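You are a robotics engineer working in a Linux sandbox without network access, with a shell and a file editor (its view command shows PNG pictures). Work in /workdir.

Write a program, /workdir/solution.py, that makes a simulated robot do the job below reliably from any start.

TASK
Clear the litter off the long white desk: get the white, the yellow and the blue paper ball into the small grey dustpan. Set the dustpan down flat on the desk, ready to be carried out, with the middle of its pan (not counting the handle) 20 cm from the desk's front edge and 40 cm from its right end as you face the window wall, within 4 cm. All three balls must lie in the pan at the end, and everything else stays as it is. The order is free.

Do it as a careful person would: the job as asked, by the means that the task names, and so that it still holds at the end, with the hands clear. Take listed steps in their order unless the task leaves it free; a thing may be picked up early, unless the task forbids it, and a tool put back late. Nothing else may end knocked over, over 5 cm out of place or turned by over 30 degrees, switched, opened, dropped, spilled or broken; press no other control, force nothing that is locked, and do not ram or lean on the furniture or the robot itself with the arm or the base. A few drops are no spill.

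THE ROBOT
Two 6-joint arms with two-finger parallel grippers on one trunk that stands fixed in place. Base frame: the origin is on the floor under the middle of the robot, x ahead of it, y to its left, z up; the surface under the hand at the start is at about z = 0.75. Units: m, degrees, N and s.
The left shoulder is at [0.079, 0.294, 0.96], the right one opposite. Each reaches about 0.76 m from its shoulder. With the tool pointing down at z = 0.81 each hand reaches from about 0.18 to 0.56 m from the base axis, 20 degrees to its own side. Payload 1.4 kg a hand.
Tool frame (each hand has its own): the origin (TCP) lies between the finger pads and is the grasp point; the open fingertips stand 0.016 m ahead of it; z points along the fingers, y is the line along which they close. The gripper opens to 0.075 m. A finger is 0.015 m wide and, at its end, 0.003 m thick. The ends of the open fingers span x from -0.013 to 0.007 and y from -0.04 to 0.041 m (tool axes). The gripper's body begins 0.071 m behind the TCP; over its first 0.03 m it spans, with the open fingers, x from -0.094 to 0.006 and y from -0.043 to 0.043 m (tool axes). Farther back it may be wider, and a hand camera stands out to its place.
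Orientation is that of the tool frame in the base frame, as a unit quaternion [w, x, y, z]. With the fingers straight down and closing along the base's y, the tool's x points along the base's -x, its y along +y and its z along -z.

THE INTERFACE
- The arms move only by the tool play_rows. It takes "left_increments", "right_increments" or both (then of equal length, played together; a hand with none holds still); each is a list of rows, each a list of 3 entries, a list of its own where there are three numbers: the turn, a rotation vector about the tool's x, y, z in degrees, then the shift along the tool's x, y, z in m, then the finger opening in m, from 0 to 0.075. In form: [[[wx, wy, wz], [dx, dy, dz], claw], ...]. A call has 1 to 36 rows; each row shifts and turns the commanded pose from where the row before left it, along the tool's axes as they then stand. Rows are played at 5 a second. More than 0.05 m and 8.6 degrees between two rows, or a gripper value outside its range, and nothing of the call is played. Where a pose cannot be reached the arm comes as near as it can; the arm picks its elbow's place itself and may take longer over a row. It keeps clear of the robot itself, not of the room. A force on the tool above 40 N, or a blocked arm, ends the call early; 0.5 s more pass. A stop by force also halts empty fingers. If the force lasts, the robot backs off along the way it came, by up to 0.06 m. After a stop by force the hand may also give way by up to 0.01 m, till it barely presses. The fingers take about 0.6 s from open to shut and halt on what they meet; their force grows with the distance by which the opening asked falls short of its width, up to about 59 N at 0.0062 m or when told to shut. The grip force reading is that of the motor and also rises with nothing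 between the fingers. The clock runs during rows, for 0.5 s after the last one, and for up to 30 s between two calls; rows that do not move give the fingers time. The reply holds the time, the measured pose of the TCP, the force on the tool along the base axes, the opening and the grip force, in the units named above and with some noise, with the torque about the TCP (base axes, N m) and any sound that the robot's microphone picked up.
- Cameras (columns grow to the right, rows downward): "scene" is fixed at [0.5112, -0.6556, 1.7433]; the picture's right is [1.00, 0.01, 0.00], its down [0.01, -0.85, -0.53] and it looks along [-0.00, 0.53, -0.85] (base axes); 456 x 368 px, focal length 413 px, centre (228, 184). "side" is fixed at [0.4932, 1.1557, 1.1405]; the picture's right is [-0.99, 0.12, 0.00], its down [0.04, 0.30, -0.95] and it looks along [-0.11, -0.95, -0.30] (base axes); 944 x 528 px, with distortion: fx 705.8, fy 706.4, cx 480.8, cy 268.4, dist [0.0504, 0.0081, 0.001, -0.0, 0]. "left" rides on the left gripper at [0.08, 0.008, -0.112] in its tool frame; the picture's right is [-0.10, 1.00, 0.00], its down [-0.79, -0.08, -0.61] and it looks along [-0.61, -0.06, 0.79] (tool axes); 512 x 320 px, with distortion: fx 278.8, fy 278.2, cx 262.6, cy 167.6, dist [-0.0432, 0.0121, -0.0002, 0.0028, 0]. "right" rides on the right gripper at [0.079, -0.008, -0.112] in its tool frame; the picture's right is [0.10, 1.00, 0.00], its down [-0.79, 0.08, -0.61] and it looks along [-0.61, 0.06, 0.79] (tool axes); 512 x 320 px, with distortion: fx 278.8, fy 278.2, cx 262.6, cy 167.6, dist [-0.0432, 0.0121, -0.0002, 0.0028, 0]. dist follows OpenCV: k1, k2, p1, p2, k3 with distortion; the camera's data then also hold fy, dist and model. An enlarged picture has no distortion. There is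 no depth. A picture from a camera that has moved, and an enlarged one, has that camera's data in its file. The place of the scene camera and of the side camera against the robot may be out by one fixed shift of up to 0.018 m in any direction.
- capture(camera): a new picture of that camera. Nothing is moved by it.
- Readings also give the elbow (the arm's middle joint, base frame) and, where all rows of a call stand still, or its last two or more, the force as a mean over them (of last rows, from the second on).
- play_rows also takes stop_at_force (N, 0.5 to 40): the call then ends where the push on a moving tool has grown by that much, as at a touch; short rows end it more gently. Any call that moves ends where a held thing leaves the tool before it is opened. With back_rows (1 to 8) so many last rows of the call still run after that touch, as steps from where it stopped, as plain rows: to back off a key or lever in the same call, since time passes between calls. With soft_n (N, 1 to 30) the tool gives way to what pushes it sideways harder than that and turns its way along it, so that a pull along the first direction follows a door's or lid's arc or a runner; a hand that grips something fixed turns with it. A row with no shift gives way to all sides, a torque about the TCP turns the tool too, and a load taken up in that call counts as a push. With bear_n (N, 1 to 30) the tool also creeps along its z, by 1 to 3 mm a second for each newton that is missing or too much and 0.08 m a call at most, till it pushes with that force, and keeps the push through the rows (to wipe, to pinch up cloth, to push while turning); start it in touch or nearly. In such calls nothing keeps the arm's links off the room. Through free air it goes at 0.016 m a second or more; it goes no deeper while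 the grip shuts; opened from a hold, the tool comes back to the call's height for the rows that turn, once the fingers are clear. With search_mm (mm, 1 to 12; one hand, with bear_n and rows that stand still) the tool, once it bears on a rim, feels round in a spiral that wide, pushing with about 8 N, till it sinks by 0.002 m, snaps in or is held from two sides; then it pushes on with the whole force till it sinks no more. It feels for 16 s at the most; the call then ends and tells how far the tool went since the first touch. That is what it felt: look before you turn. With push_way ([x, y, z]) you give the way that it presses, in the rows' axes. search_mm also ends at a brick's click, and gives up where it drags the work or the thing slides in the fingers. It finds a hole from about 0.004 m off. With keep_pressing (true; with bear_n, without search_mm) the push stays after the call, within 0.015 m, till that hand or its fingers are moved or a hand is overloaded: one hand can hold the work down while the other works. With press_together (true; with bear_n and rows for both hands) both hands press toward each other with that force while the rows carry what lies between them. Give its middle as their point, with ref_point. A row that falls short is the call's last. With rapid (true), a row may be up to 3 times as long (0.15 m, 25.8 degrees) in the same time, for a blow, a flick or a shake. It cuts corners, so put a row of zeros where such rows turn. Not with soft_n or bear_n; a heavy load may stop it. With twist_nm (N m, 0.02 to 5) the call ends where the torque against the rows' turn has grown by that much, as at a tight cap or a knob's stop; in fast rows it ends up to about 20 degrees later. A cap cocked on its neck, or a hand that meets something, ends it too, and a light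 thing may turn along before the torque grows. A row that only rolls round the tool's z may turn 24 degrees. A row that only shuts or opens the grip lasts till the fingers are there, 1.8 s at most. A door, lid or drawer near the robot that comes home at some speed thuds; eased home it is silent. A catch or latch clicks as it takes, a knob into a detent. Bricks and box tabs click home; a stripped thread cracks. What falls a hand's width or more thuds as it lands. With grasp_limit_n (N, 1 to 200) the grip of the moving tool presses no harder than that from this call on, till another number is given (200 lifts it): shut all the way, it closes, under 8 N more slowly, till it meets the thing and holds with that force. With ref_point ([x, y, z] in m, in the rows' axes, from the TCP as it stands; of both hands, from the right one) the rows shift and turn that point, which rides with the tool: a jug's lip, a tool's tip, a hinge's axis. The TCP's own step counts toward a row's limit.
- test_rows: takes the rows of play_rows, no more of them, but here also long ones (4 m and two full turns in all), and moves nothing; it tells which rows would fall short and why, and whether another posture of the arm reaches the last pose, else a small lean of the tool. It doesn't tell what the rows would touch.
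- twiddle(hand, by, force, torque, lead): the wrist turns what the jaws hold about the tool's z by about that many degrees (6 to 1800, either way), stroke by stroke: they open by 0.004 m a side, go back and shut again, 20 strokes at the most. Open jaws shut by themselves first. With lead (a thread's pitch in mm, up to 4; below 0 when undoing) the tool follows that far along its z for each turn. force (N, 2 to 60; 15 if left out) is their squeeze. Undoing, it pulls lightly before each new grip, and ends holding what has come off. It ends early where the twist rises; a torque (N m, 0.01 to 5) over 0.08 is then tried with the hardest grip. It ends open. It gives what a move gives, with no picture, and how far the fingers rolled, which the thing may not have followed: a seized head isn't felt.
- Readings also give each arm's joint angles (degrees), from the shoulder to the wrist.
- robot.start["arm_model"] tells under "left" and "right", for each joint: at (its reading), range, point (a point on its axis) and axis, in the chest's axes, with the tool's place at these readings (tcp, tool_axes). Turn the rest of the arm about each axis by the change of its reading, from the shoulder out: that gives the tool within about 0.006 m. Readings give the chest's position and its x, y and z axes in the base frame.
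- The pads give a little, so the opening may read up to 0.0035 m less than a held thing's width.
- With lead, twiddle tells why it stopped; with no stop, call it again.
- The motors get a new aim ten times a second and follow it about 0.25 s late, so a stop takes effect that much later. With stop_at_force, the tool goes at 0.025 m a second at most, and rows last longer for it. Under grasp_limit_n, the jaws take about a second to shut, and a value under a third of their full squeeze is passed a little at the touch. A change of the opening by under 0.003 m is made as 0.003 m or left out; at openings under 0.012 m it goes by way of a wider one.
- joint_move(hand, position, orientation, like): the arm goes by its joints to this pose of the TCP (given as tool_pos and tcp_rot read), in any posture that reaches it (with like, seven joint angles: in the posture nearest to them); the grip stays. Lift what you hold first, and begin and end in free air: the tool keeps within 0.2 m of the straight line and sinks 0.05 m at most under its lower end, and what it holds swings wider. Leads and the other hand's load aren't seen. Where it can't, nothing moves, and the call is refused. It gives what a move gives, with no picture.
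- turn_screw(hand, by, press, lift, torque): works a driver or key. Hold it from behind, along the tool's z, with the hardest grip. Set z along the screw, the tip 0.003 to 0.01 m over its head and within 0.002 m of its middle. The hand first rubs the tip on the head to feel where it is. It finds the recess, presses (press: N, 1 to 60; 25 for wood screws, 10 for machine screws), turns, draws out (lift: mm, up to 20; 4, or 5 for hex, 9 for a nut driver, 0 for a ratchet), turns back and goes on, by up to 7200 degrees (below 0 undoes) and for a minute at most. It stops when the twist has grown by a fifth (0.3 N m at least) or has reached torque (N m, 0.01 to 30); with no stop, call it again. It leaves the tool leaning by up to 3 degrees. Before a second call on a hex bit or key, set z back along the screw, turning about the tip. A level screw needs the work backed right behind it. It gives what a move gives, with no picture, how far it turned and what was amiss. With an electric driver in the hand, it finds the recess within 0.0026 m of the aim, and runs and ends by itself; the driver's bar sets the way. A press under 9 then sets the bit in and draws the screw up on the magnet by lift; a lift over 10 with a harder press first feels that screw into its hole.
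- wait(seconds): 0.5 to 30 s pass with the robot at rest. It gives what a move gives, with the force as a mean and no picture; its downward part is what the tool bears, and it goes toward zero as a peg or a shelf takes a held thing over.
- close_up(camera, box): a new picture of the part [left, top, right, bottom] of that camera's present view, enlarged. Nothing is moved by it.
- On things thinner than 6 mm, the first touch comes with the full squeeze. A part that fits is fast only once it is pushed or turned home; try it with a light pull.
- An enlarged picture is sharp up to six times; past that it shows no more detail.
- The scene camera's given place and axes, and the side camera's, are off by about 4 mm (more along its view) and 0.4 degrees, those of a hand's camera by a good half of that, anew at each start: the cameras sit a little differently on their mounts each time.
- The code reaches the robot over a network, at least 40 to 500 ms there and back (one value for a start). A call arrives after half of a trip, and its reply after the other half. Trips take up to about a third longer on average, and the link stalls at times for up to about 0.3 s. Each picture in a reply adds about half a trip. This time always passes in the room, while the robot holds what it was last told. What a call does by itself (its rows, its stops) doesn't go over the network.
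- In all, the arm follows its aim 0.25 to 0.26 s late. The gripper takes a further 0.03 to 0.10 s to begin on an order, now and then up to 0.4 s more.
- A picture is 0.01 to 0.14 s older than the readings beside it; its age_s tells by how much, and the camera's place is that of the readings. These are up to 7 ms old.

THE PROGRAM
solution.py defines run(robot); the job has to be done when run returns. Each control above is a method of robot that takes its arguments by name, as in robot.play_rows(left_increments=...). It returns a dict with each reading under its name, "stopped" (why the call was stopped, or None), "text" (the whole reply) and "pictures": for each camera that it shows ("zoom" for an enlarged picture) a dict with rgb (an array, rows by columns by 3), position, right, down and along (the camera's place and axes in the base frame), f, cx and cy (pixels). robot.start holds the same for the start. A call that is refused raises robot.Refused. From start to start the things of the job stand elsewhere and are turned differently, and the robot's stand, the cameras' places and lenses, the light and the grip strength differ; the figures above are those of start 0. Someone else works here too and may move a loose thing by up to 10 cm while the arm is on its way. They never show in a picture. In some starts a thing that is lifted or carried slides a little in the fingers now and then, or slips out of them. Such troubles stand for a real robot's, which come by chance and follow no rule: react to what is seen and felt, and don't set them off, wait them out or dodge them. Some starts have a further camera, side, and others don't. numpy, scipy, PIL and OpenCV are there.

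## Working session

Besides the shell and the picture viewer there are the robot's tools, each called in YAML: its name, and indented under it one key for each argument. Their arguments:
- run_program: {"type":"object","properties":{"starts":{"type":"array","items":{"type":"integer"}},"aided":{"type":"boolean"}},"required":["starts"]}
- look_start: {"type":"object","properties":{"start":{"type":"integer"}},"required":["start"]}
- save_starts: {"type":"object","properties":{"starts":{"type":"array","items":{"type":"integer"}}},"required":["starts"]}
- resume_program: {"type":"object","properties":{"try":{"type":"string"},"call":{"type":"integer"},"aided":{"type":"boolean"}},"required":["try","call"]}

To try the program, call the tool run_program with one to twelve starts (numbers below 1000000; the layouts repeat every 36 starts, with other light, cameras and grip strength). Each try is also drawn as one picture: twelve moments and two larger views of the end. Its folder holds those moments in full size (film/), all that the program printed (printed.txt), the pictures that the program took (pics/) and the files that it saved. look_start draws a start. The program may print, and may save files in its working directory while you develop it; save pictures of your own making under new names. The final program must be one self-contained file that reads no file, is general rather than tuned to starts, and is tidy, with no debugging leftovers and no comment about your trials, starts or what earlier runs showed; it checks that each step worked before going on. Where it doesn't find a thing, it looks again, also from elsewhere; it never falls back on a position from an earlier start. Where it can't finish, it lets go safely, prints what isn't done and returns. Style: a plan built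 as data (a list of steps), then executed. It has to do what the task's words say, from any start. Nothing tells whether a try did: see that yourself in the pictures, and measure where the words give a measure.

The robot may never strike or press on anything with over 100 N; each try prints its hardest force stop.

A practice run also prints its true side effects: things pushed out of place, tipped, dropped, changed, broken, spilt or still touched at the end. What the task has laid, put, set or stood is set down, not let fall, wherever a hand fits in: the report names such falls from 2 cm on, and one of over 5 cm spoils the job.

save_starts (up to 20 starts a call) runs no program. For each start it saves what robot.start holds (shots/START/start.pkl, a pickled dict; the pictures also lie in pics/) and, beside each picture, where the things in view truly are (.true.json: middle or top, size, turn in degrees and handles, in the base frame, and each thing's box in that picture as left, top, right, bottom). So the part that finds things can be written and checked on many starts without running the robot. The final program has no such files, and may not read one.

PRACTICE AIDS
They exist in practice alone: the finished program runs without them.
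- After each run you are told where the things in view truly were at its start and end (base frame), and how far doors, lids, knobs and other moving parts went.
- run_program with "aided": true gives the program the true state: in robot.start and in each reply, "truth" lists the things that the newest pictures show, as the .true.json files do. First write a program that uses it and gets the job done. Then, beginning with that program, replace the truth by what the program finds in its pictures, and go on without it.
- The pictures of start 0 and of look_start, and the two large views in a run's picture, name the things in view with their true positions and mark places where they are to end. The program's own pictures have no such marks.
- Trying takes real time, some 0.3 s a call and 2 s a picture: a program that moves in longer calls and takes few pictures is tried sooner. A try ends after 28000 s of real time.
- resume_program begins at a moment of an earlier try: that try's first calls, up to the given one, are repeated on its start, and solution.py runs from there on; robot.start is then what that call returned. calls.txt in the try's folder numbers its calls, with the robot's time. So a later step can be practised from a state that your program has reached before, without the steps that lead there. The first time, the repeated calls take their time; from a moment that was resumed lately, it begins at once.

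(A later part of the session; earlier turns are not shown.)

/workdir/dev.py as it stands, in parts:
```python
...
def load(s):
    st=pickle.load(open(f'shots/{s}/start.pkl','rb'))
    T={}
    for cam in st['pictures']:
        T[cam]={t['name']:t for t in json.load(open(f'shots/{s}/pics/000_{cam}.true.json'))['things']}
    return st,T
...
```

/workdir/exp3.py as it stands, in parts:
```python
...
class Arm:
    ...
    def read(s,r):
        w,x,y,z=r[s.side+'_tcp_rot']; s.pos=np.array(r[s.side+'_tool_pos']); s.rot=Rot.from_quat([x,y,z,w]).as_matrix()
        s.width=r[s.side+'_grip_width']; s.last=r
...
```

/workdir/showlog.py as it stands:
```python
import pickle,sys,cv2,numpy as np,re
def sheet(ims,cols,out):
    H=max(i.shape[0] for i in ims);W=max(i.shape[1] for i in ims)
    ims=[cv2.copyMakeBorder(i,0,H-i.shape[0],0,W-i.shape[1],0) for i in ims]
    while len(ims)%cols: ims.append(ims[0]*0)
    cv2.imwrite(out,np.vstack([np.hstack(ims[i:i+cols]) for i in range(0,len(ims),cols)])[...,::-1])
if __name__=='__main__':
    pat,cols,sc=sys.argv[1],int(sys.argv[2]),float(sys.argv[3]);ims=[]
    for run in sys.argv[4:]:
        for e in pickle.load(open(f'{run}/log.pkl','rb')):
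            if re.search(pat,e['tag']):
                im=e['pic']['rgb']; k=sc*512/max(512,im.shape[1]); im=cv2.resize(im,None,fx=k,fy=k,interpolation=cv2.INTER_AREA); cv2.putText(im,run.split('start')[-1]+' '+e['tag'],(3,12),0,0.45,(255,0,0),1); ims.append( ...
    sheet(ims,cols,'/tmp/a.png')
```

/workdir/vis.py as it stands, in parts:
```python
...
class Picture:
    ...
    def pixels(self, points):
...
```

run_program:
  starts: [0,2,3,4,5,6,7,8,9,10,11,13]
  aided: true

```text
start 0: the program ran to its end; ended at 23 s after 22 calls; force stops 0; side effects: none; picture: runs/007_start0/film.png
truly, at the start (base frame, m): white paper ball middle [0.48, 0.173, 0.766], turned 51.0 degrees; dustpan top [0.549, -0.102, 0.755], turned 6.0 degrees; yellow paper ball middle [0.611, 0.077, 0.766], turned -23.0 degrees; blue paper ball middle [0.628, 0.182, 0.766], turned 180.0 degrees; small dustpan middle [0.511, -0.106, 0.782], turned 6.0 degrees; long desk top top [0.57, 0.08, 0.75], turned -90.0 degrees; sponge middle [0.66, 0.31, 0.766]; yellow dust cloth middle [0.565, 0.465, 0.751], its own corners [[0.461, 0.554, 0.751], [0.474, 0.367, 0.751], [0.66, 0.385, 0.758], [0.649, 0.569, 0.751]], 96% lying open; spray cleaner trigger middle [0.696, 0.427, 0.975], turned to -0.0 degrees (shut 0.0, open 20.0)
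truly, at the end (base frame, m): white paper ball middle [0.48, 0.173, 0.766], turned 51.0 degrees; dustpan top [0.549, -0.102, 0.755], turned 6.0 degrees; yellow paper ball middle [0.611, 0.077, 0.766], turned -23.0 degrees; blue paper ball middle [0.628, 0.182, 0.766], turned 180.0 degrees; small dustpan middle [0.511, -0.106, 0.782], turned 6.0 degrees; long desk top top [0.57, 0.08, 0.75], turned -90.0 degrees; yellow dust cloth middle [0.565, 0.465, 0.751], its own corners [[0.461, 0.554, 0.751], [0.474, 0.367, 0.751], [0.66, 0.385, 0.758], [0.649, 0.569, 0.751]], 96% lying open; hand brush middle [0.785, 0.02, 0.789], turned 82.0 degrees; desk fan speed dial middle [0.762, -0.355, 0.797], turned to 0.0 degrees (shut 0.0, open 120.0)
truly, parts that move: spray cleaner trigger turns from 0 (shut) to 20 (open) degrees: -0 at the start, -0 to -0 on the way, -0 at the end; desk fan speed dial turns from 0 (shut) to 120 (open) degrees: 0 at the start, 0 to 0 on the way, 0 at the end

start 2: the program ran to its end; ended at 27 s after 22 calls; force stops 0; side effects: none; picture: runs/007_start2/film.png
truly, at the start (base frame, m): white paper ball middle [0.44, 0.175, 0.766], turned -64.0 degrees; dustpan top [0.495, -0.048, 0.755], turned 91.0 degrees; yellow paper ball middle [0.547, 0.15, 0.766], turned -22.0 degrees; blue paper ball middle [0.55, 0.243, 0.766], turned -12.0 degrees; small dustpan middle [0.496, -0.086, 0.782], turned 91.0 degrees; long desk top top [0.57, 0.08, 0.75], turned -90.0 degrees; sponge middle [0.66, 0.31, 0.766]; yellow dust cloth middle [0.565, 0.465, 0.751], its own corners [[0.461, 0.554, 0.751], [0.474, 0.367, 0.751], [0.66, 0.385, 0.758], [0.649, 0.569, 0.751]], 96% lying open; spray cleaner trigger middle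 [0.696, 0.427, 0.975], turned to -0.0 degrees (shut 0.0, open 20.0)
truly, at the end (base frame, m): white paper ball middle [0.44, 0.175, 0.766], turned -64.0 degrees; dustpan top [0.495, -0.048, 0.755], turned 91.0 degrees; yellow paper ball middle [0.547, 0.15, 0.766], turned -22.0 degrees; blue paper ball middle [0.55, 0.243, 0.766], turned -12.0 degrees; small dustpan middle [0.496, -0.086, 0.782], turned 91.0 degrees; long desk top top [0.57, 0.08, 0.75], turned -90.0 degrees; desk fan speed dial middle [0.762, -0.355, 0.797], turned to 0.0 degrees (shut 0.0, open 120.0); desk fan vanes middle [0.783, -0.355, 0.98], turned to 0.0 degrees (shut 0.0, open 180.0); desk fan middle [0.831, -0.355, 0.924], turned -90.0 degrees; hand brush middle [0.785, 0.02, 0.789], turned 82.0 degrees; yellow dust cloth middle [0.565, 0.465, 0.751], its own corners [[0.461, 0.554, 0.751], [0.474, 0.367, 0.751], [0.66, 0.385, 0.758], [0.649, 0.569, 0.751]], 96% lying open; desk lamp switch middle [0.844, -0.002, 0.772], slid to -0.0 (shut 0.0, open 0.002); desk fan cord middle [0.928, -0.218, 0.785]; desk lamp middle [0.88, 0.07, 0.948], turned 180.0 degrees; desk lamp cord middle [0.943, -0.114, 0.837]
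truly, parts that move: spray cleaner trigger turns from 0 (shut) to 20 (open) degrees: -0 at the start, -0 to -0 on the way, -0 at the end; desk fan vanes turns from 0 (shut) to 180 (open) degrees: 0 at the start, 0 to 0 on the way, 0 at the end; desk fan speed dial turns from 0 (shut) to 120 (open) degrees: 0 at the start, 0 to 0 on the way, 0 at the end; desk lamp switch slides from 0 (shut) to 2 (open) mm: -0 at the start, -0 to -0 on the way, -0 at the end

start 3: the program ran to its end; ended at 21 s after 22 calls; force stops 0; side effects: none; picture: runs/007_start3/film.png
truly, at the start (base frame, m): white paper ball middle [0.561, 0.176, 0.766], turned 180.0 degrees; dustpan top [0.601, -0.102, 0.755], turned 10.0 degrees; yellow paper ball middle [0.645, 0.101, 0.766], turned -174.0 degrees; blue paper ball middle [0.591, 0.273, 0.766], turned 10.0 degrees; small dustpan middle [0.564, -0.109, 0.782], turned 10.0 degrees; long desk top top [0.62, 0.03, 0.75], turned -90.0 degrees; yellow dust cloth middle [0.615, 0.415, 0.751], its own corners [[0.511, 0.504, 0.751], [0.524, 0.317, 0.751], [0.71, 0.335, 0.758], [0.699, 0.519, 0.751]], 96% lying open
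truly, at the end (base frame, m): white paper ball middle [0.561, 0.176, 0.766], turned 180.0 degrees; dustpan top [0.601, -0.102, 0.755], turned 10.0 degrees; yellow paper ball middle [0.645, 0.101, 0.766], turned -174.0 degrees; blue paper ball middle [0.591, 0.273, 0.766], turned 10.0 degrees; small dustpan middle [0.564, -0.109, 0.782], turned 10.0 degrees; long desk top top [0.62, 0.03, 0.75], turned -90.0 degrees; hand brush middle [0.835, -0.03, 0.789], turned 82.0 degrees; desk fan speed dial middle [0.812, -0.405, 0.797], turned to 0.0 degrees (shut 0.0, open 120.0)
truly, parts that move: spray cleaner trigger turns from 0 (shut) to 20 (open) degrees: -0 at the start, -0 to -0 on the way, -0 at the end; desk fan speed dial turns from 0 (shut) to 120 (open) degrees: 0 at the start, 0 to 0 on the way, 0 at the end
   !! None {'right hand out of reach, approached as far as the arm can': 'row 4 (row 4: joint 4 at its end (1 is at the shoulder); short by 0.008 m and 1.0 degrees)'}

start 4: the program ran to its end; ended at 24 s after 22 calls; force stops 0; side effects: none; picture: runs/007_start4/film.png
truly, at the start (base frame, m): white paper ball middle [0.448, 0.146, 0.766], turned -147.0 degrees; dustpan top [0.61, -0.092, 0.755], turned 90.0 degrees; yellow paper ball middle [0.539, 0.095, 0.766], turned -86.0 degrees; blue paper ball middle [0.527, 0.283, 0.766], turned -82.0 degrees; small dustpan middle [0.61, -0.13, 0.782], turned 90.0 degrees; long desk top top [0.57, 0.08, 0.75], turned -90.0 degrees; sponge middle [0.66, 0.31, 0.766]; yellow dust cloth middle [0.565, 0.465, 0.751], its own corners [[0.461, 0.554, 0.751], [0.474, 0.367, 0.751], [0.66, 0.385, 0.758], [0.649, 0.569, 0.751]], 96% lying open; spray cleaner trigger middle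 [0.696, 0.427, 0.975], turned to -0.0 degrees (shut 0.0, open 20.0)
truly, at the end (base frame, m): white paper ball middle [0.448, 0.146, 0.766], turned -147.0 degrees; dustpan top [0.61, -0.092, 0.755], turned 90.0 degrees; yellow paper ball middle [0.539, 0.095, 0.766], turned -86.0 degrees; blue paper ball middle [0.527, 0.283, 0.766], turned -82.0 degrees; small dustpan middle [0.61, -0.13, 0.782], turned 90.0 degrees; long desk top top [0.57, 0.08, 0.75], turned -90.0 degrees; desk fan speed dial middle [0.762, -0.355, 0.797], turned to 0.0 degrees (shut 0.0, open 120.0); desk fan vanes middle [0.783, -0.355, 0.98], turned to 0.0 degrees (shut 0.0, open 180.0); desk fan middle [0.831, -0.355, 0.924], turned -90.0 degrees; desk fan cord middle [0.928, -0.218, 0.785]; desk lamp switch middle [0.844, -0.002, 0.772], slid to -0.0 (shut 0.0, open 0.002); hand brush middle [0.785, 0.02, 0.789], turned 82.0 degrees; desk fan plug middle [0.962, -0.2, 0.9], turned -90.0 degrees; desk lamp cord middle [0.943, -0.114, 0.837]; yellow dust cloth middle [0.565, 0.465, 0.751], its own corners [[0.461, 0.554, 0.751], [0.474, 0.367, 0.751], [0.66, 0.385, 0.758], [0.649, 0.569, 0.751]], 96% lying open; desk lamp middle [0.88, 0.07, 0.948], turned 180.0 degrees
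truly, parts that move: spray cleaner trigger turns from 0 (shut) to 20 (open) degrees: -0 at the start, -0 to -0 on the way, -0 at the end; desk fan vanes turns from 0 (shut) to 180 (open) degrees: 0 at the start, 0 to 0 on the way, 0 at the end; desk fan speed dial turns from 0 (shut) to 120 (open) degrees: 0 at the start, 0 to 0 on the way, 0 at the end; desk lamp switch slides from 0 (shut) to 2 (open) mm: -0 at the start, -0 to -0 on the way, -0 at the end

start 5: the program ran to its end; ended at 26 s after 22 calls; force stops 0; side effects: none; picture: runs/007_start5/film.png
truly, at the start (base frame, m): white paper ball middle [0.432, 0.196, 0.766], turned -44.0 degrees; dustpan top [0.559, -0.146, 0.755], turned 84.0 degrees; yellow paper ball middle [0.545, 0.148, 0.766], turned -14.0 degrees; blue paper ball middle [0.522, 0.276, 0.766], turned -132.0 degrees; small dustpan middle [0.555, -0.184, 0.782], turned 84.0 degrees; long desk top top [0.57, 0.03, 0.75], turned -90.0 degrees; sponge middle [0.66, 0.26, 0.766]; yellow dust cloth middle [0.565, 0.415, 0.751], its own corners [[0.461, 0.504, 0.751], [0.474, 0.317, 0.751], [0.66, 0.335, 0.758], [0.649, 0.519, 0.751]], 96% lying open; spray cleaner trigger middle [0.696, 0.377, 0.975], turned to -0.0 degrees (shut 0.0, open 20.0); spray cleaner middle [0.73, 0.365, 0.885], turned -20.0 degrees; lid middle [0.79, 0.23, 0.96], turned -90.0 degrees
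truly, at the end (base frame, m): white paper ball middle [0.432, 0.196, 0.766], turned -44.0 degrees; dustpan top [0.559, -0.146, 0.755], turned 84.0 degrees; yellow paper ball middle [0.545, 0.148, 0.766], turned -14.0 degrees; blue paper ball middle [0.522, 0.276, 0.766], turned -132.0 degrees; small dustpan middle [0.555, -0.184, 0.782], turned 84.0 degrees; long desk top top [0.57, 0.03, 0.75], turned -90.0 degrees; desk fan speed dial middle [0.762, -0.405, 0.797], turned to 0.0 degrees (shut 0.0, open 120.0); desk fan vanes middle [0.783, -0.405, 0.98], turned to 0.0 degrees (shut 0.0, open 180.0); desk fan middle [0.831, -0.405, 0.924], turned -90.0 degrees; hand brush middle [0.785, -0.03, 0.789], turned 82.0 degrees; desk lamp switch middle [0.844, -0.052, 0.772], slid to -0.0 (shut 0.0, open 0.002); desk fan cord middle [0.928, -0.268, 0.785]; yellow dust cloth middle [0.565, 0.415, 0.751], its own corners [[0.461, 0.504, 0.751], [0.474, 0.317, 0.751], [0.66, 0.335, 0.758], [0.649, 0.519, 0.751]], 96% lying open; desk fan plug middle [0.962, -0.25, 0.9], turned -90.0 degrees; desk lamp cord middle [0.943, -0.164, 0.837]; desk lamp middle [0.88, 0.02, 0.948], turned 180.0 degrees
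truly, parts that move: spray cleaner trigger turns from 0 (shut) to 20 (open) degrees: -0 at the start, -0 to -0 on the way, -0 at the end; desk fan vanes turns from 0 (shut) to 180 (open) degrees: 0 at the start, 0 to 0 on the way, 0 at the end; desk fan speed dial turns from 0 (shut) to 120 (open) degrees: 0 at the start, 0 to 0 on the way, 0 at the end; desk lamp switch slides from 0 (shut) to 2 (open) mm: -0 at the start, -0 to -0 on the way, -0 at the end
   !! None {'right hand out of reach, approached as far as the arm can': 'row 13 (row 13: joint 4 at its end (1 is at the shoulder); short by 0.02 m and 7.0 degrees)'}

start 6: the program ran to its end; ended at 24 s after 22 calls; force stops 0; side effects: none; picture: runs/007_start6/film.png
truly, at the start (base frame, m): white paper ball middle [0.549, 0.049, 0.766], turned 116.0 degrees; dustpan top [0.552, -0.181, 0.755], turned 94.0 degrees; yellow paper ball middle [0.667, 0.023, 0.766], turned -116.0 degrees; blue paper ball middle [0.69, 0.101, 0.766], turned -65.0 degrees; small dustpan middle [0.555, -0.219, 0.782], turned 94.0 degrees; long desk top top [0.57, -0.02, 0.75], turned -90.0 degrees; sponge middle [0.66, 0.21, 0.766]; yellow dust cloth middle [0.565, 0.365, 0.751], its own corners [[0.461, 0.454, 0.751], [0.474, 0.267, 0.751], [0.66, 0.285, 0.758], [0.649, 0.469, 0.751]], 96% lying open; spray cleaner trigger middle [0.696, 0.327, 0.975], turned to -0.0 degrees (shut 0.0, open 20.0)
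truly, at the end (base frame, m): white paper ball middle [0.549, 0.049, 0.766], turned 116.0 degrees; dustpan top [0.552, -0.181, 0.755], turned 94.0 degrees; yellow paper ball middle [0.667, 0.023, 0.766], turned -116.0 degrees; blue paper ball middle [0.69, 0.101, 0.766], turned -65.0 degrees; small dustpan middle [0.555, -0.219, 0.782], turned 94.0 degrees; long desk top top [0.57, -0.02, 0.75], turned -90.0 degrees; desk fan speed dial middle [0.762, -0.455, 0.797], turned to 0.0 degrees (shut 0.0, open 120.0); desk fan vanes middle [0.783, -0.455, 0.98], turned to 0.0 degrees (shut 0.0, open 180.0); desk fan middle [0.831, -0.455, 0.924], turned -90.0 degrees; hand brush middle [0.785, -0.08, 0.789], turned 82.0 degrees; desk fan cord middle [0.928, -0.318, 0.785]; desk fan plug middle [0.962, -0.3, 0.9], turned -90.0 degrees; desk lamp cord middle [0.943, -0.214, 0.837]; desk lamp middle [0.88, -0.03, 0.948], turned 180.0 degrees; yellow dust cloth middle [0.565, 0.365, 0.751], its own corners [[0.461, 0.454, 0.751], [0.474, 0.267, 0.751], [0.66, 0.285, 0.758], [0.649, 0.469, 0.751]], 96% lying open; desk lamp plug middle [0.962, -0.215, 1.0], turned -90.0 degrees
truly, parts that move: spray cleaner trigger turns from 0 (shut) to 20 (open) degrees: -0 at the start, -0 to -0 on the way, -0 at the end; desk fan vanes turns from 0 (shut) to 180 (open) degrees: 0 at the start, 0 to 0 on the way, 0 at the end; desk fan speed dial turns from 0 (shut) to 120 (open) degrees: 0 at the start, 0 to 0 on the way, 0 at the end; desk lamp switch slides from 0 (shut) to 2 (open) mm: -0 at the start, -0 to -0 on the way, -0 at the end
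   !! None {'right hand out of reach, approached as far as the arm can': 'row 13 (row 13: joint 4 at its end (1 is at the shoulder); short by 0.009 m and 3.0 degrees)'}
   resync [-0.02503393  0.01905318  0.00756199]

start 7: the program ran to its end; ended at 27 s after 22 calls; force stops 0; side effects: none; picture: runs/007_start7/film.png
truly, at the start (base frame, m): white paper ball middle [0.473, 0.173, 0.766], turned -157.0 degrees; dustpan top [0.61, -0.142, 0.755], turned 90.0 degrees; yellow paper ball middle [0.578, 0.043, 0.766], turned 120.0 degrees; blue paper ball middle [0.643, 0.142, 0.766], turned 57.0 degrees; small dustpan middle [0.61, -0.18, 0.782], turned 90.0 degrees; long desk top top [0.57, 0.03, 0.75], turned -90.0 degrees; yellow dust cloth middle [0.565, 0.415, 0.751], its own corners [[0.461, 0.504, 0.751], [0.474, 0.317, 0.751], [0.66, 0.335, 0.758], [0.649, 0.519, 0.751]], 96% lying open; spray cleaner trigger middle [0.696, 0.377, 0.975], turned to -0.0 degrees (shut 0.0, open 20.0)
truly, at the end (base frame, m): white paper ball middle [0.473, 0.173, 0.766], turned -157.0 degrees; dustpan top [0.61, -0.142, 0.755], turned 90.0 degrees; yellow paper ball middle [0.578, 0.043, 0.766], turned 120.0 degrees; blue paper ball middle [0.643, 0.142, 0.766], turned 57.0 degrees; small dustpan middle [0.61, -0.18, 0.782], turned 90.0 degrees; long desk top top [0.57, 0.03, 0.75], turned -90.0 degrees; desk fan speed dial middle [0.762, -0.405, 0.797], turned to 0.0 degrees (shut 0.0, open 120.0); desk fan middle [0.831, -0.405, 0.924], turned -90.0 degrees; desk fan vanes middle [0.783, -0.405, 0.98], turned to 0.0 degrees (shut 0.0, open 180.0); desk fan cord middle [0.928, -0.268, 0.785]; desk lamp switch middle [0.844, -0.052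, 0.772], slid to -0.0 (shut 0.0, open 0.002); hand brush middle [0.785, -0.03, 0.789], turned 82.0 degrees; desk fan plug middle [0.962, -0.25, 0.9], turned -90.0 degrees; desk lamp cord middle [0.943, -0.164, 0.837]; desk lamp middle [0.88, 0.02, 0.948], turned 180.0 degrees; desk lamp plug middle [0.962, -0.165, 1.0], turned -90.0 degrees
truly, parts that move: spray cleaner trigger turns from 0 (shut) to 20 (open) degrees: -0 at the start, -0 to -0 on the way, -0 at the end; desk fan vanes turns from 0 (shut) to 180 (open) degrees: 0 at the start, 0 to 0 on the way, 0 at the end; desk fan speed dial turns from 0 (shut) to 120 (open) degrees: 0 at the start, 0 to 0 on the way, 0 at the end; desk lamp switch slides from 0 (shut) to 2 (open) mm: -0 at the start, -0 to -0 on the way, -0 at the end
   resync [-0.00783259 -0.00671398 -0.02422606]

start 8: the program ran to its end; ended at 23 s after 22 calls; force stops 0; side effects: none; picture: runs/007_start8/film.png
truly, at the start (base frame, m): white paper ball middle [0.493, 0.208, 0.766], turned 148.0 degrees; dustpan top [0.61, -0.092, 0.755], turned 90.0 degrees; yellow paper ball middle [0.596, 0.089, 0.766], turned -83.0 degrees; blue paper ball middle [0.528, 0.285, 0.766], turned 130.0 degrees; small dustpan middle [0.61, -0.13, 0.782], turned 90.0 degrees; long desk top top [0.57, 0.08, 0.75], turned -90.0 degrees; sponge middle [0.66, 0.31, 0.766]; yellow dust cloth middle [0.565, 0.465, 0.751], its own corners [[0.461, 0.554, 0.751], [0.474, 0.367, 0.751], [0.66, 0.385, 0.758], [0.649, 0.569, 0.751]], 96% lying open; spray cleaner trigger middle [0.696, 0.427, 0.975], turned to -0.0 degrees (shut 0.0, open 20.0)
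truly, at the end (base frame, m): white paper ball middle [0.493, 0.208, 0.766], turned 148.0 degrees; dustpan top [0.61, -0.092, 0.755], turned 90.0 degrees; yellow paper ball middle [0.596, 0.089, 0.766], turned -83.0 degrees; blue paper ball middle [0.528, 0.285, 0.766], turned 130.0 degrees; small dustpan middle [0.61, -0.13, 0.782], turned 90.0 degrees; long desk top top [0.57, 0.08, 0.75], turned -90.0 degrees; desk fan speed dial middle [0.762, -0.355, 0.797], turned to 0.0 degrees (shut 0.0, open 120.0); desk fan vanes middle [0.783, -0.355, 0.98], turned to 0.0 degrees (shut 0.0, open 180.0); desk fan middle [0.831, -0.355, 0.924], turned -90.0 degrees; desk fan cord middle [0.928, -0.218, 0.785]; desk lamp switch middle [0.844, -0.002, 0.772], slid to -0.0 (shut 0.0, open 0.002); hand brush middle [0.785, 0.02, 0.789], turned 82.0 degrees; desk fan plug middle [0.962, -0.2, 0.9], turned -90.0 degrees; desk lamp cord middle [0.943, -0.114, 0.837]; desk lamp middle [0.88, 0.07, 0.948], turned 180.0 degrees; desk lamp plug middle [0.962, -0.115, 1.0], turned -90.0 degrees
truly, parts that move: spray cleaner trigger turns from 0 (shut) to 20 (open) degrees: -0 at the start, -0 to -0 on the way, -0 at the end; desk fan vanes turns from 0 (shut) to 180 (open) degrees: 0 at the start, 0 to 0 on the way, 0 at the end; desk fan speed dial turns from 0 (shut) to 120 (open) degrees: 0 at the start, 0 to 0 on the way, 0 at the end; desk lamp switch slides from 0 (shut) to 2 (open) mm: -0 at the start, -0 to -0 on the way, -0 at the end

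start 9: the program ran to its end; ended at 27 s after 22 calls; force stops 0; side effects: none; picture: runs/007_start9/film.png
truly, at the start (base frame, m): white paper ball middle [0.453, 0.176, 0.766], turned -33.0 degrees; dustpan top [0.495, -0.189, 0.755], turned 12.0 degrees; yellow paper ball middle [0.613, 0.113, 0.766], turned -61.0 degrees; blue paper ball middle [0.545, 0.133, 0.766], turned 97.0 degrees; small dustpan middle [0.458, -0.197, 0.782], turned 12.0 degrees; long desk top top [0.57, -0.02, 0.75], turned -90.0 degrees; yellow dust cloth middle [0.565, 0.365, 0.751], its own corners [[0.461, 0.454, 0.751], [0.474, 0.267, 0.751], [0.66, 0.285, 0.758], [0.649, 0.469, 0.751]], 96% lying open; spray cleaner trigger middle [0.696, 0.327, 0.975], turned to -0.0 degrees (shut 0.0, open 20.0)
truly, at the end (base frame, m): white paper ball middle [0.453, 0.176, 0.766], turned -33.0 degrees; dustpan top [0.495, -0.189, 0.755], turned 12.0 degrees; yellow paper ball middle [0.613, 0.113, 0.766], turned -61.0 degrees; blue paper ball middle [0.545, 0.133, 0.766], turned 97.0 degrees; small dustpan middle [0.458, -0.197, 0.782], turned 12.0 degrees; long desk top top [0.57, -0.02, 0.75], turned -90.0 degrees; yellow dust cloth middle [0.565, 0.365, 0.751], its own corners [[0.461, 0.454, 0.751], [0.474, 0.267, 0.751], [0.66, 0.285, 0.758], [0.649, 0.469, 0.751]], 96% lying open
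truly, parts that move: spray cleaner trigger turns from 0 (shut) to 20 (open) degrees: -0 at the start, -0 to -0 on the way, -0 at the end

start 10: the program ran to its end; ended at 25 s after 22 calls; force stops 0; side effects: none; picture: runs/007_start10/film.png
truly, at the start (base frame, m): white paper ball middle [0.496, 0.05, 0.766], turned -55.0 degrees; dustpan top [0.481, -0.232, 0.755], turned -8.0 degrees; yellow paper ball middle [0.644, 0.005, 0.766], turned -46.0 degrees; blue paper ball middle [0.562, 0.187, 0.766], turned -31.0 degrees; small dustpan middle [0.444, -0.227, 0.782], turned -8.0 degrees; long desk top top [0.57, -0.02, 0.75], turned -90.0 degrees; yellow dust cloth middle [0.565, 0.365, 0.751], its own corners [[0.461, 0.454, 0.751], [0.474, 0.267, 0.751], [0.66, 0.285, 0.758], [0.649, 0.469, 0.751]], 96% lying open; spray cleaner trigger middle [0.696, 0.327, 0.975], turned to -0.0 degrees (shut 0.0, open 20.0)
truly, at the end (base frame, m): white paper ball middle [0.496, 0.05, 0.766], turned -55.0 degrees; dustpan top [0.481, -0.232, 0.755], turned -8.0 degrees; yellow paper ball middle [0.644, 0.005, 0.766], turned -46.0 degrees; blue paper ball middle [0.562, 0.187, 0.766], turned -31.0 degrees; small dustpan middle [0.444, -0.227, 0.782], turned -8.0 degrees; long desk top top [0.57, -0.02, 0.75], turned -90.0 degrees; yellow dust cloth middle [0.565, 0.365, 0.751], its own corners [[0.461, 0.454, 0.751], [0.474, 0.267, 0.751], [0.66, 0.285, 0.758], [0.649, 0.469, 0.751]], 96% lying open
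truly, parts that move: spray cleaner trigger turns from 0 (shut) to 20 (open) degrees: -0 at the start, -0 to -0 on the way, -0 at the end

start 11: the program ran to its end; ended at 28 s after 22 calls; force stops 0; side effects: none; picture: runs/007_start11/film.png
truly, at the start (base frame, m): white paper ball middle [0.463, 0.229, 0.766], turned -46.0 degrees; dustpan top [0.61, -0.142, 0.755], turned 90.0 degrees; yellow paper ball middle [0.552, 0.122, 0.766], turned 130.0 degrees; blue paper ball middle [0.647, 0.142, 0.766], turned -22.0 degrees; small dustpan middle [0.61, -0.18, 0.782], turned 90.0 degrees; long desk top top [0.57, 0.03, 0.75], turned -90.0 degrees; sponge middle [0.66, 0.26, 0.766]; yellow dust cloth middle [0.565, 0.415, 0.751], its own corners [[0.461, 0.504, 0.751], [0.474, 0.317, 0.751], [0.66, 0.335, 0.758], [0.649, 0.519, 0.751]], 96% lying open
truly, at the end (base frame, m): white paper ball middle [0.463, 0.229, 0.766], turned -46.0 degrees; dustpan top [0.61, -0.142, 0.755], turned 90.0 degrees; yellow paper ball middle [0.552, 0.122, 0.766], turned 130.0 degrees; blue paper ball middle [0.647, 0.142, 0.766], turned -22.0 degrees; small dustpan middle [0.61, -0.18, 0.782], turned 90.0 degrees; long desk top top [0.57, 0.03, 0.75], turned -90.0 degrees; desk fan speed dial middle [0.762, -0.405, 0.797], turned to 0.0 degrees (shut 0.0, open 120.0); desk fan vanes middle [0.783, -0.405, 0.98], turned to 0.0 degrees (shut 0.0, open 180.0); desk fan middle [0.831, -0.405, 0.924], turned -90.0 degrees; desk fan cord middle [0.928, -0.268, 0.785]; desk lamp switch middle [0.844, -0.052, 0.772], slid to -0.0 (shut 0.0, open 0.002); desk fan plug middle [0.962, -0.25, 0.9], turned -90.0 degrees; hand brush middle [0.785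, -0.03, 0.789], turned 82.0 degrees; desk lamp cord middle [0.943, -0.164, 0.837]; desk lamp middle [0.88, 0.02, 0.948], turned 180.0 degrees; desk lamp plug middle [0.962, -0.165, 1.0], turned -90.0 degrees
truly, parts that move: spray cleaner trigger turns from 0 (shut) to 20 (open) degrees: -0 at the start, -0 to -0 on the way, -0 at the end; desk fan vanes turns from 0 (shut) to 180 (open) degrees: 0 at the start, 0 to 0 on the way, 0 at the end; desk fan speed dial turns from 0 (shut) to 120 (open) degrees: 0 at the start, 0 to 0 on the way, 0 at the end; desk lamp switch slides from 0 (shut) to 2 (open) mm: -0 at the start, -0 to -0 on the way, -0 at the end

start 13: the program ran to its end; ended at 22 s after 22 calls; force stops 0; side effects: none; picture: runs/007_start13/film.png
truly, at the start (base frame, m): white paper ball middle [0.395, 0.118, 0.766], turned 49.0 degrees; dustpan top [0.61, -0.192, 0.755], turned 90.0 degrees; yellow paper ball middle [0.472, 0.031, 0.766], turned -100.0 degrees; blue paper ball middle [0.53, 0.06, 0.766], turned 178.0 degrees; small dustpan middle [0.61, -0.23, 0.782], turned 90.0 degrees; long desk top top [0.57, -0.02, 0.75], turned -90.0 degrees; yellow dust cloth middle [0.565, 0.365, 0.751], its own corners [[0.461, 0.454, 0.751], [0.474, 0.267, 0.751], [0.66, 0.285, 0.758], [0.649, 0.469, 0.751]], 96% lying open; spray cleaner trigger middle [0.696, 0.327, 0.975], turned to -0.0 degrees (shut 0.0, open 20.0)
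truly, at the end (base frame, m): white paper ball middle [0.395, 0.118, 0.766], turned 49.0 degrees; dustpan top [0.61, -0.192, 0.755], turned 90.0 degrees; yellow paper ball middle [0.472, 0.031, 0.766], turned -100.0 degrees; blue paper ball middle [0.53, 0.06, 0.766], turned 178.0 degrees; small dustpan middle [0.61, -0.23, 0.782], turned 90.0 degrees; long desk top top [0.57, -0.02, 0.75], turned -90.0 degrees; desk fan speed dial middle [0.762, -0.455, 0.797], turned to 0.0 degrees (shut 0.0, open 120.0); desk fan vanes middle [0.783, -0.455, 0.98], turned to 0.0 degrees (shut 0.0, open 180.0); desk fan middle [0.831, -0.455, 0.924], turned -90.0 degrees; desk fan cord middle [0.928, -0.318, 0.785]; desk fan plug middle [0.962, -0.3, 0.9], turned -90.0 degrees; desk lamp switch middle [0.844, -0.102, 0.772], slid to -0.0 (shut 0.0, open 0.002); hand brush middle [0.785, -0.08, 0.789], turned 82.0 degrees; desk lamp cord middle [0.943, -0.214, 0.837]; desk lamp middle [0.88, -0.03, 0.948], turned 180.0 degrees; desk lamp plug middle [0.962, -0.215, 1.0], turned -90.0 degrees
truly, parts that move: spray cleaner trigger turns from 0 (shut) to 20 (open) degrees: -0 at the start, -0 to -0 on the way, -0 at the end; desk fan vanes turns from 0 (shut) to 180 (open) degrees: 0 at the start, 0 to 0 on the way, 0 at the end; desk fan speed dial turns from 0 (shut) to 120 (open) degrees: 0 at the start, 0 to 0 on the way, 0 at the end; desk lamp switch slides from 0 (shut) to 2 (open) mm: -0 at the start, -0 to -0 on the way, -0 at the end
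```

```bash
cd /workdir && python showlog.py '^(corner.|lookL.|lookR)$' 6 0.55 runs/007_start{0,2,3,4,5,6,7,13}
```

```text
(no output)
```

View /tmp/a.png

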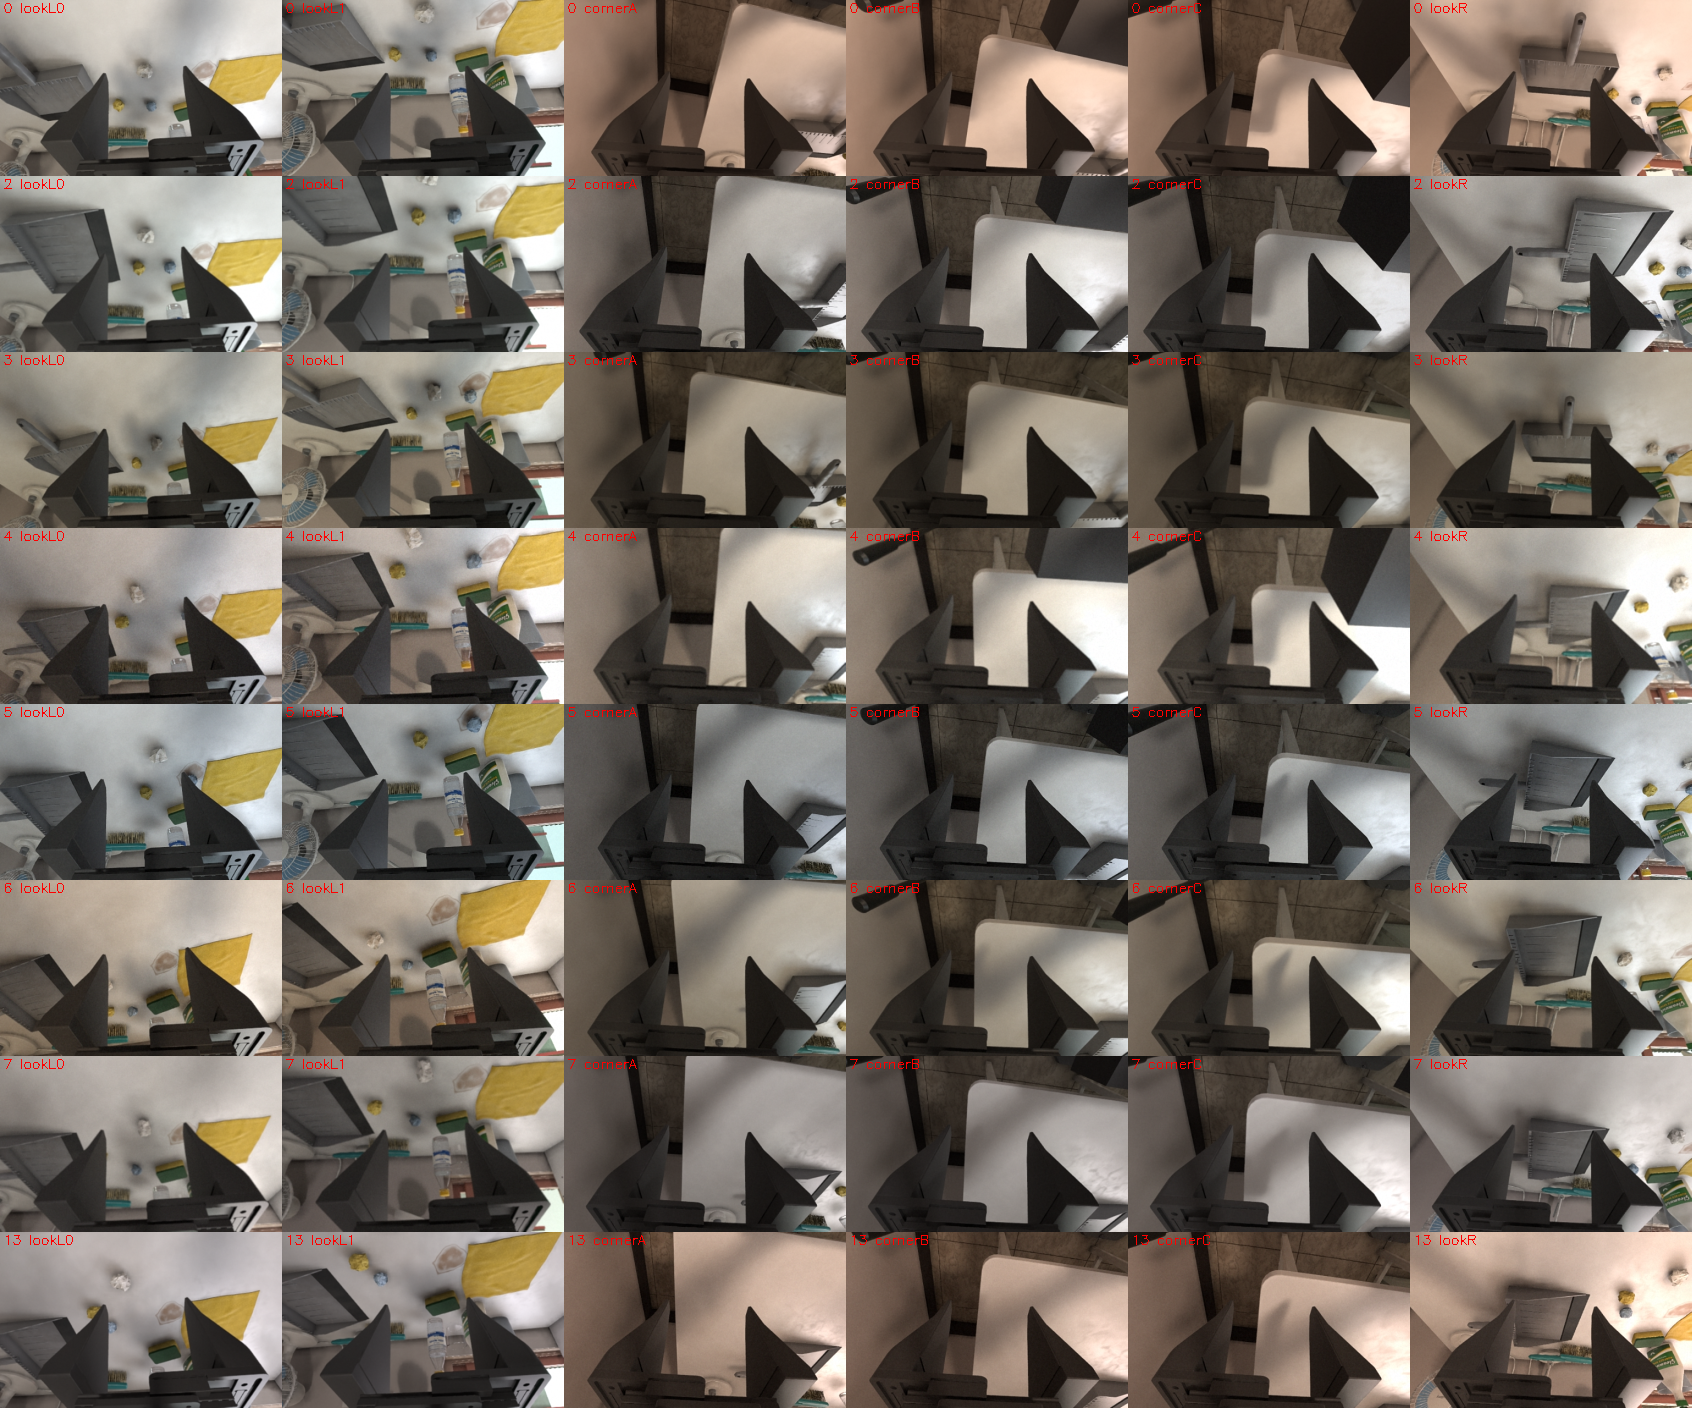

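```bash
cd /workdir && cat > t10.py <<'E'
from dev import *
from showlog import sheet
exec(open('vis.py').read())
ims=[]
for pat,cam,w in (('runs/007_*','right',0.075),('runs/007_*','left',0.075),('runs/006_*','left',0.064)):
    es=[e for r in glob.glob(pat) for e in pickle.load(open(r+'/log.pkl','rb')) if e['cam']==cam and abs(e['width']-w)<0.002]
    m=np.percentile(np.array([e['pic']['rgb'] for e in es]),85,axis=0).astype(np.uint8).copy()
    for e in es[::17][:4]:
        P=Picture(e['pic'])
        for s in (-1,1):
            h=e['width']/2
            pts=np.array([[.010,s*(h-.002),.020],[.010,s*(h+.007),.020],[-.02,s*(h-.004),.016],[-.05,s*(h-.004),-.07],[.006,s*(h-.004),-.07],[.008,s*(h+.022),-.065],[-.03,s*(h+.022),-.07]])
            px=P.pixels(e['pos']+pts@e['rot'].T)
            cv2.polylines(m,[cv2.convexHull(px.astype(np.int32))],True,(255,0,0))
        px=P.pixels(e['pos']+np.array([[0.012,-.06,-.07],[0.012,.06,-.07]])@e['rot'].T); cv2.line(m,tuple(px[0].astype(int)),tuple(px[1].astype(int)),(0,255,0))
    ims.append(m)
sheet(ims,3,'/tmp/a.png')
E
python t10.py
```

```text
(no output)
```

View /tmp/a.png

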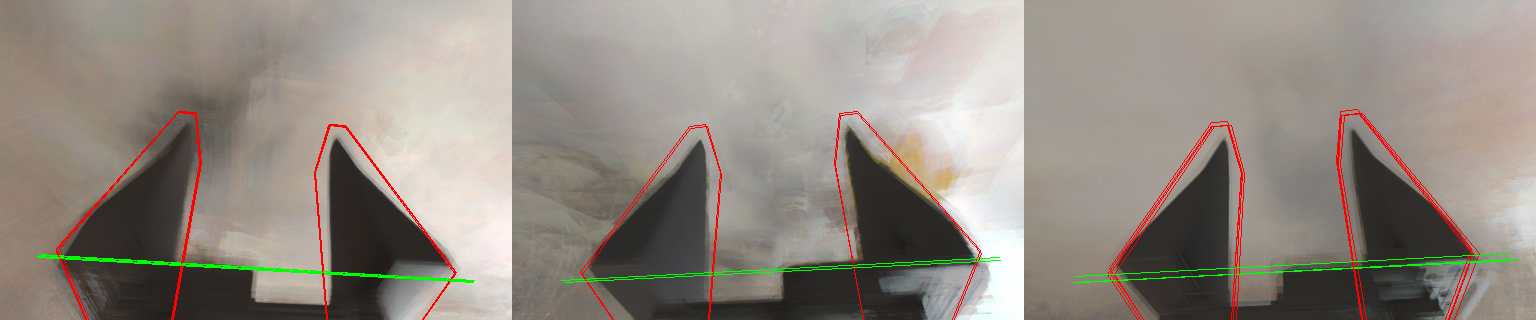

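```bash
cd /workdir && cat > vis.py <<'E'
import cv2
import numpy as np
from scipy.optimize import least_squares
from scipy.spatial.transform import Rotation as Rot

DESK_Z = 0.75
BALL_R = 0.018
BALL_Z = DESK_Z + 0.016
UP = np.array([0.0, 0.0, 1.0])


def ramp(x, lo, hi):
    """0 at lo, 1 at hi, linear in between."""
    return np.clip((x - lo) / (hi - lo), 0.0, 1.0)


def blur(image, sigma):
    return cv2.GaussianBlur(image, (0, 0), sigma)


def turn(degrees):
    return Rot.from_euler("z", degrees, degrees=True).as_matrix()


def gripper_hulls(pos, rot, width):
    """Point sets round the two fingers and the gripper's body."""
    h = width / 2
    finger = np.array([[0.010, h - 0.002, 0.020], [0.010, h + 0.008, 0.020], [-0.020, h - 0.003, 0.016],
                       [-0.050, h - 0.004, -0.070], [0.008, h - 0.004, -0.070], [0.011, h + 0.026, -0.065],
                       [-0.030, h + 0.026, -0.070]])
    body = np.array([[x, y, -0.07] for x in (-0.03, 0.015) for y in (-0.062, 0.0, 0.062)])
    return [pos + part @ rot.T for part in (finger, finger * [1, -1, 1], body)]


class Picture:
    """A picture with its camera's geometry. Colours are logarithms of their ratio to the desk's."""

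    def __init__(self, data, hidden=()):
        self.rgb = np.asarray(data["rgb"], np.uint8)
        self.position = np.array(data["position"], float)
        self.axes = np.array([data["right"], data["down"], data["along"]], float)
        self.focal = np.array([data["f"], data.get("fy", data["f"])], float)
        self.centre = np.array([data["cx"], data["cy"]], float) - 0.5
        self.dist = np.array(data.get("dist", np.zeros(5)), float)
        self.clear = np.ones(self.rgb.shape[:2], np.float32)
        for hull in hidden:
            cv2.fillConvexPoly(self.clear, cv2.convexHull(self.pixels(hull).astype(np.int32)), 0.0)
        rgb = self.rgb.astype(np.float32) + 4
        pale = rgb[(rgb.min(2) > 0.65 * rgb.max(2)) & (self.clear > 0)][::7]
        desk = np.median(pale[pale[:, 1] >= np.median(pale[:, 1])], axis=0) if len(pale) else np.float32(255)
        self.ratio = rgb / desk

    def pixels(self, points):
        c = (np.asarray(points, float) - self.position) @ self.axes.T
        x, y = np.moveaxis(c[..., :2] / np.maximum(c[..., 2:], 1e-3), -1, 0)
        k1, k2, p1, p2, k3 = self.dist
        r2 = np.minimum(x * x + y * y, 2.0)
        gain = 1 + r2 * (k1 + r2 * (k2 + r2 * k3))
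        bent = np.stack([x * gain + 2 * p1 * x * y + p2 * (r2 + 2 * x * x),
                         y * gain + 2 * p2 * x * y + p1 * (r2 + 2 * y * y)], -1)
        return bent * self.focal + self.centre

    def rays(self, pixels):
        flat = ((np.asarray(pixels, float) - self.centre) / self.focal).reshape(-1, 1, 2)
        flat = cv2.undistortPoints(flat, np.eye(3), self.dist)[:, 0]
        rays = np.c_[flat, np.ones(len(flat))] @ self.axes
        return (rays / np.linalg.norm(rays, axis=1, keepdims=True)).reshape(np.shape(pixels)[:-1] + (3,))

    def on_plane(self, pixels, z):
        rays = self.rays(pixels)
        return self.position + rays * (z - self.position[2]) / np.minimum(rays[..., 2:], -0.02)

    def top_view(self, xs, ys, z):
        """The picture laid onto a level plane (rows: x, columns: y).

        Gives the colours and the edges; an edge is a complex number x + iy, of size 0 to 1, that points to
        the lighter side."""
        grid = np.stack(np.broadcast_arrays(xs[:, None], ys[None, :], z), -1)
        where = self.pixels(grid).astype(np.float32)
        colour = np.log(blur(self.ratio, 0.9))
        light = np.ascontiguousarray(colour[..., 1])
        steep = np.hypot(cv2.Sobel(light, -1, 1, 0), cv2.Sobel(light, -1, 0, 1)) / 8
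        grain = np.median(steep[self.clear > 0])
        strength = (ramp(steep, grain, 2 * grain + 0.035) * self.clear).astype(np.float32)
        strength[[0, 1, -2, -1]] = strength[:, [0, 1, -2, -1]] = 0
        colour = cv2.remap(colour, where, None, cv2.INTER_LINEAR, borderMode=cv2.BORDER_REPLICATE)
        rise_x, rise_y = np.gradient(colour[..., 1])
        rise = rise_x + 1j * rise_y
        return colour, cv2.remap(strength, where, None, cv2.INTER_LINEAR) * rise / (np.abs(rise) + 1e-6)
E
cat > vis_pan.py <<'E'


PAN_MIDDLE = 0.013
HANDLE_GRIP = np.array([-0.135, 0.0, 0.040])
PAN_SIDE = [((-0.083, 0.000, 0.047), (-0.083, 0.119, 0.047)), ((-0.083, 0.119, 0.047), (-0.032, 0.120, 0.047)),
            ((-0.032, 0.120, 0.047), (0.122, 0.122, 0.008)), ((0.134, 0.000, 0.000), (0.134, 0.119, 0.000)),
            ((0.092, 0.000, 0.008), (0.092, 0.115, 0.008)), ((-0.090, 0.010, 0.047), (-0.200, 0.012, 0.047))]


def outline(half, spacing):
    """Points along a symmetric wire model, and the heading of each one's wire."""
    points, headings = [], []
    for mirror in (1, -1):
        for a, b in np.array(half) * [1, mirror, 1]:
            n = max(2, round(np.linalg.norm(b - a) / spacing))
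            points += [a + (b - a) * (i + 0.5) / n for i in range(n)]
            headings += [np.arctan2(b[1] - a[1], b[0] - a[0])] * n
    return np.array(points), np.array(headings)


def match_outline(picture, half, near, reach, yaws, cell, spacing):
    """Slides and turns a wire model over the desk: (score, position, yaw) of its best fit to the edges."""
    points, headings = outline(half, spacing)
    levels = np.round(points[:, 2] / 0.0078).astype(int)
    n, rim = int(reach / cell), int(np.linalg.norm(points, axis=1).max() / cell) + 2
    steps = np.arange(-n - rim, n + rim + 1) * cell
    fields = {}
    for level in set(levels):
        edges = picture.top_view(near[0] + steps, near[1] + steps, DESK_Z + level * 0.0078)[1]
        lines = -edges ** 2 / (np.abs(edges) + 1e-6)
        fields[level] = [blur(part.astype(np.float32), 0.8) for part in (lines.real, lines.imag)]
    best = (-1.0, None, None)
    for yaw in yaws:
        score = np.zeros((2 * n + 1, 2 * n + 1), np.float32)
        cells = np.round(points @ turn(yaw).T / cell).astype(int) + rim
        for (i, j, _), level, angle in zip(cells, levels, 2 * (headings + np.radians(yaw))):
            for field, weight in zip(fields[level], (np.cos(angle), np.sin(angle))):
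                score += np.float32(weight) * field[i:i + 2 * n + 1, j:j + 2 * n + 1]
        i, j = np.unravel_index(score.argmax(), score.shape)
        if score[i, j] / len(points) > best[0]:
            best = (float(score[i, j]) / len(points), np.array([near[0] + (i - n) * cell, near[1] + (j - n) * cell, DESK_Z]), yaw)
    return best


def find_pan(picture, near, reach):
    score, place, yaw = match_outline(picture, PAN_SIDE, near, reach, range(-180, 180, 4), 0.004, 0.014)
    return match_outline(picture, PAN_SIDE, place, 0.015, yaw + np.arange(-4, 4.1, 0.5), 0.0015, 0.007)
E
cat >> dev.py <<'E'
def logs(pat,tag):
    import re
    for r in sorted(glob.glob(pat)):
        if not os.path.exists(r+'/log.pkl'): continue
        L=pickle.load(open(r+'/log.pkl','rb'));T={}
        for e in L:
            T={**T,**e.get('truth',{})}
            if re.search(tag,e['tag']): yield r.split('/')[-1].replace('_start','/'),e,T
E
cat > t11.py <<'E'
from dev import *
import time
from showlog import sheet
exec(open('vis.py').read()+open('vis_pan.py').read())
def pic(e): return Picture(e['pic'],gripper_hulls(e['pos'],e['rot'],e['width']) if e.get('pos') is not None else ())
ims=[]
for n,e,T in logs(sys.argv[1],sys.argv[2]):
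    P=pic(e);t=time.time();s,p,y=find_pan(P,np.array([0.52,-0.1,0.75]),0.3)
    d=T['dustpan'];print(n,e['tag'],'%.2f'%s,((p-d['top'])[:2]*1000).round(),(y-d['yaw']+180)%360-180,end=' | ')
    im=P.rgb.copy()
    for q in P.pixels(p+outline(PAN_SIDE,0.007)[0]@turn(y).T): cv2.circle(im,tuple(np.round(q).astype(int)),0,(255,0,0))
    ims.append(im)
print(time.time()-t)
sheet(ims[:12],4,'/tmp/a.png')
E
python t11.py 'runs/00[567]*' '^park$'; echo;  python t11.py 'runs/007*' '^lookR$'; echo; python t11.py 'runs/007*' '^pan$'
```

```text
005/0 park 0.81 [10. 10.] -0.5 | 005/32 park 0.93 [ 1. -1.] 0.5 | 006/1 park 0.94 [ 18. -13.] 0.0 | 006/12 park 0.75 [ -4. -20.] 2.0 | 006/25 park 0.89 [2. 7.] 0.0 | 006/28 park 0.80 [11.  9.] -0.5 | 006/29 park 0.93 [ -7. -13.] -0.5 | 006/30 park 0.73 [-9.  2.] -0.5 | 006/31 park 0.84 [  2. -19.] 0.0 | 006/6 park 0.77 [-8. -8.] 0.5 | 007/0 park 0.81 [10. 10.] -0.5 | 007/10 park 0.85 [ -5. -16.] 0.5 | 007/11 park 0.82 [ 1. -4.] -1.0 | 007/13 park 0.81 [  1. -34.] 0.5 | 007/2 park 0.94 [-2. -8.] -0.5 | 007/3 park 0.78 [ 2. -5.] 0.5 | 007/4 park 0.90 [ 2. -8.] -0.5 | 007/5 park 0.86 [ -0. -25.] 0.5 | 007/6 park 0.77 [-8. -8.] 0.5 | 007/7 park 0.84 [ 14. -10.] 0.0 | 007/8 park 0.89 [  9. -12.] -0.5 | 007/9 park 0.81 [-10. -23.] 1.0 | 0.3157837390899658

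007/0 lookR 0.47 [-45. -17.] -3.0 | 007/10 lookR 0.55 [-2. -6.] 0.0 | 007/11 lookR 0.31 [-40.  -1.] -1.5 | 007/13 lookR 0.42 [-15. -11.] -1.0 | 007/2 lookR 0.46 [ 8. 12.] 3.0 | 007/3 lookR 0.59 [ 8. -9.] -4.0 | 007/4 lookR 0.40 [-15.   4.] 4.0 | 007/5 lookR 0.34 [-8. -6.] -1.0 | 007/6 lookR 0.37 [-25.  -1.] 4.0 | 007/7 lookR 0.33 [181.  23.] -96.0 | 007/8 lookR 0.31 [-17.  -9.] 0.0 | 007/9 lookR 0.51 [ 9. -1.] 0.5 | 0.30123138427734375

007/0 pan 0.78 [11. 10.] -1.0 | 007/10 pan 0.77 [ -5. -14.] 0.0 | 007/11 pan 0.82 [1. 1.] -0.5 | 007/13 pan 0.66 [  2. -34.] -0.5 | 007/2 pan 0.91 [-2. -8.] -0.5 | 007/3 pan 0.73 [ 2. -6.] 0.0 | 007/4 pan 0.87 [  2. -10.] -0.5 | 007/5 pan 0.81 [  1. -25.] 0.5 | 007/6 pan 0.80 [-8. -8.] 0.5 | 007/7 pan 0.78 [ 15. -12.] 0.5 | 007/8 pan 0.86 [  7. -12.] -0.5 | 007/9 pan 0.70 [-10. -23.] 1.0 | 0.3224303722381592
```

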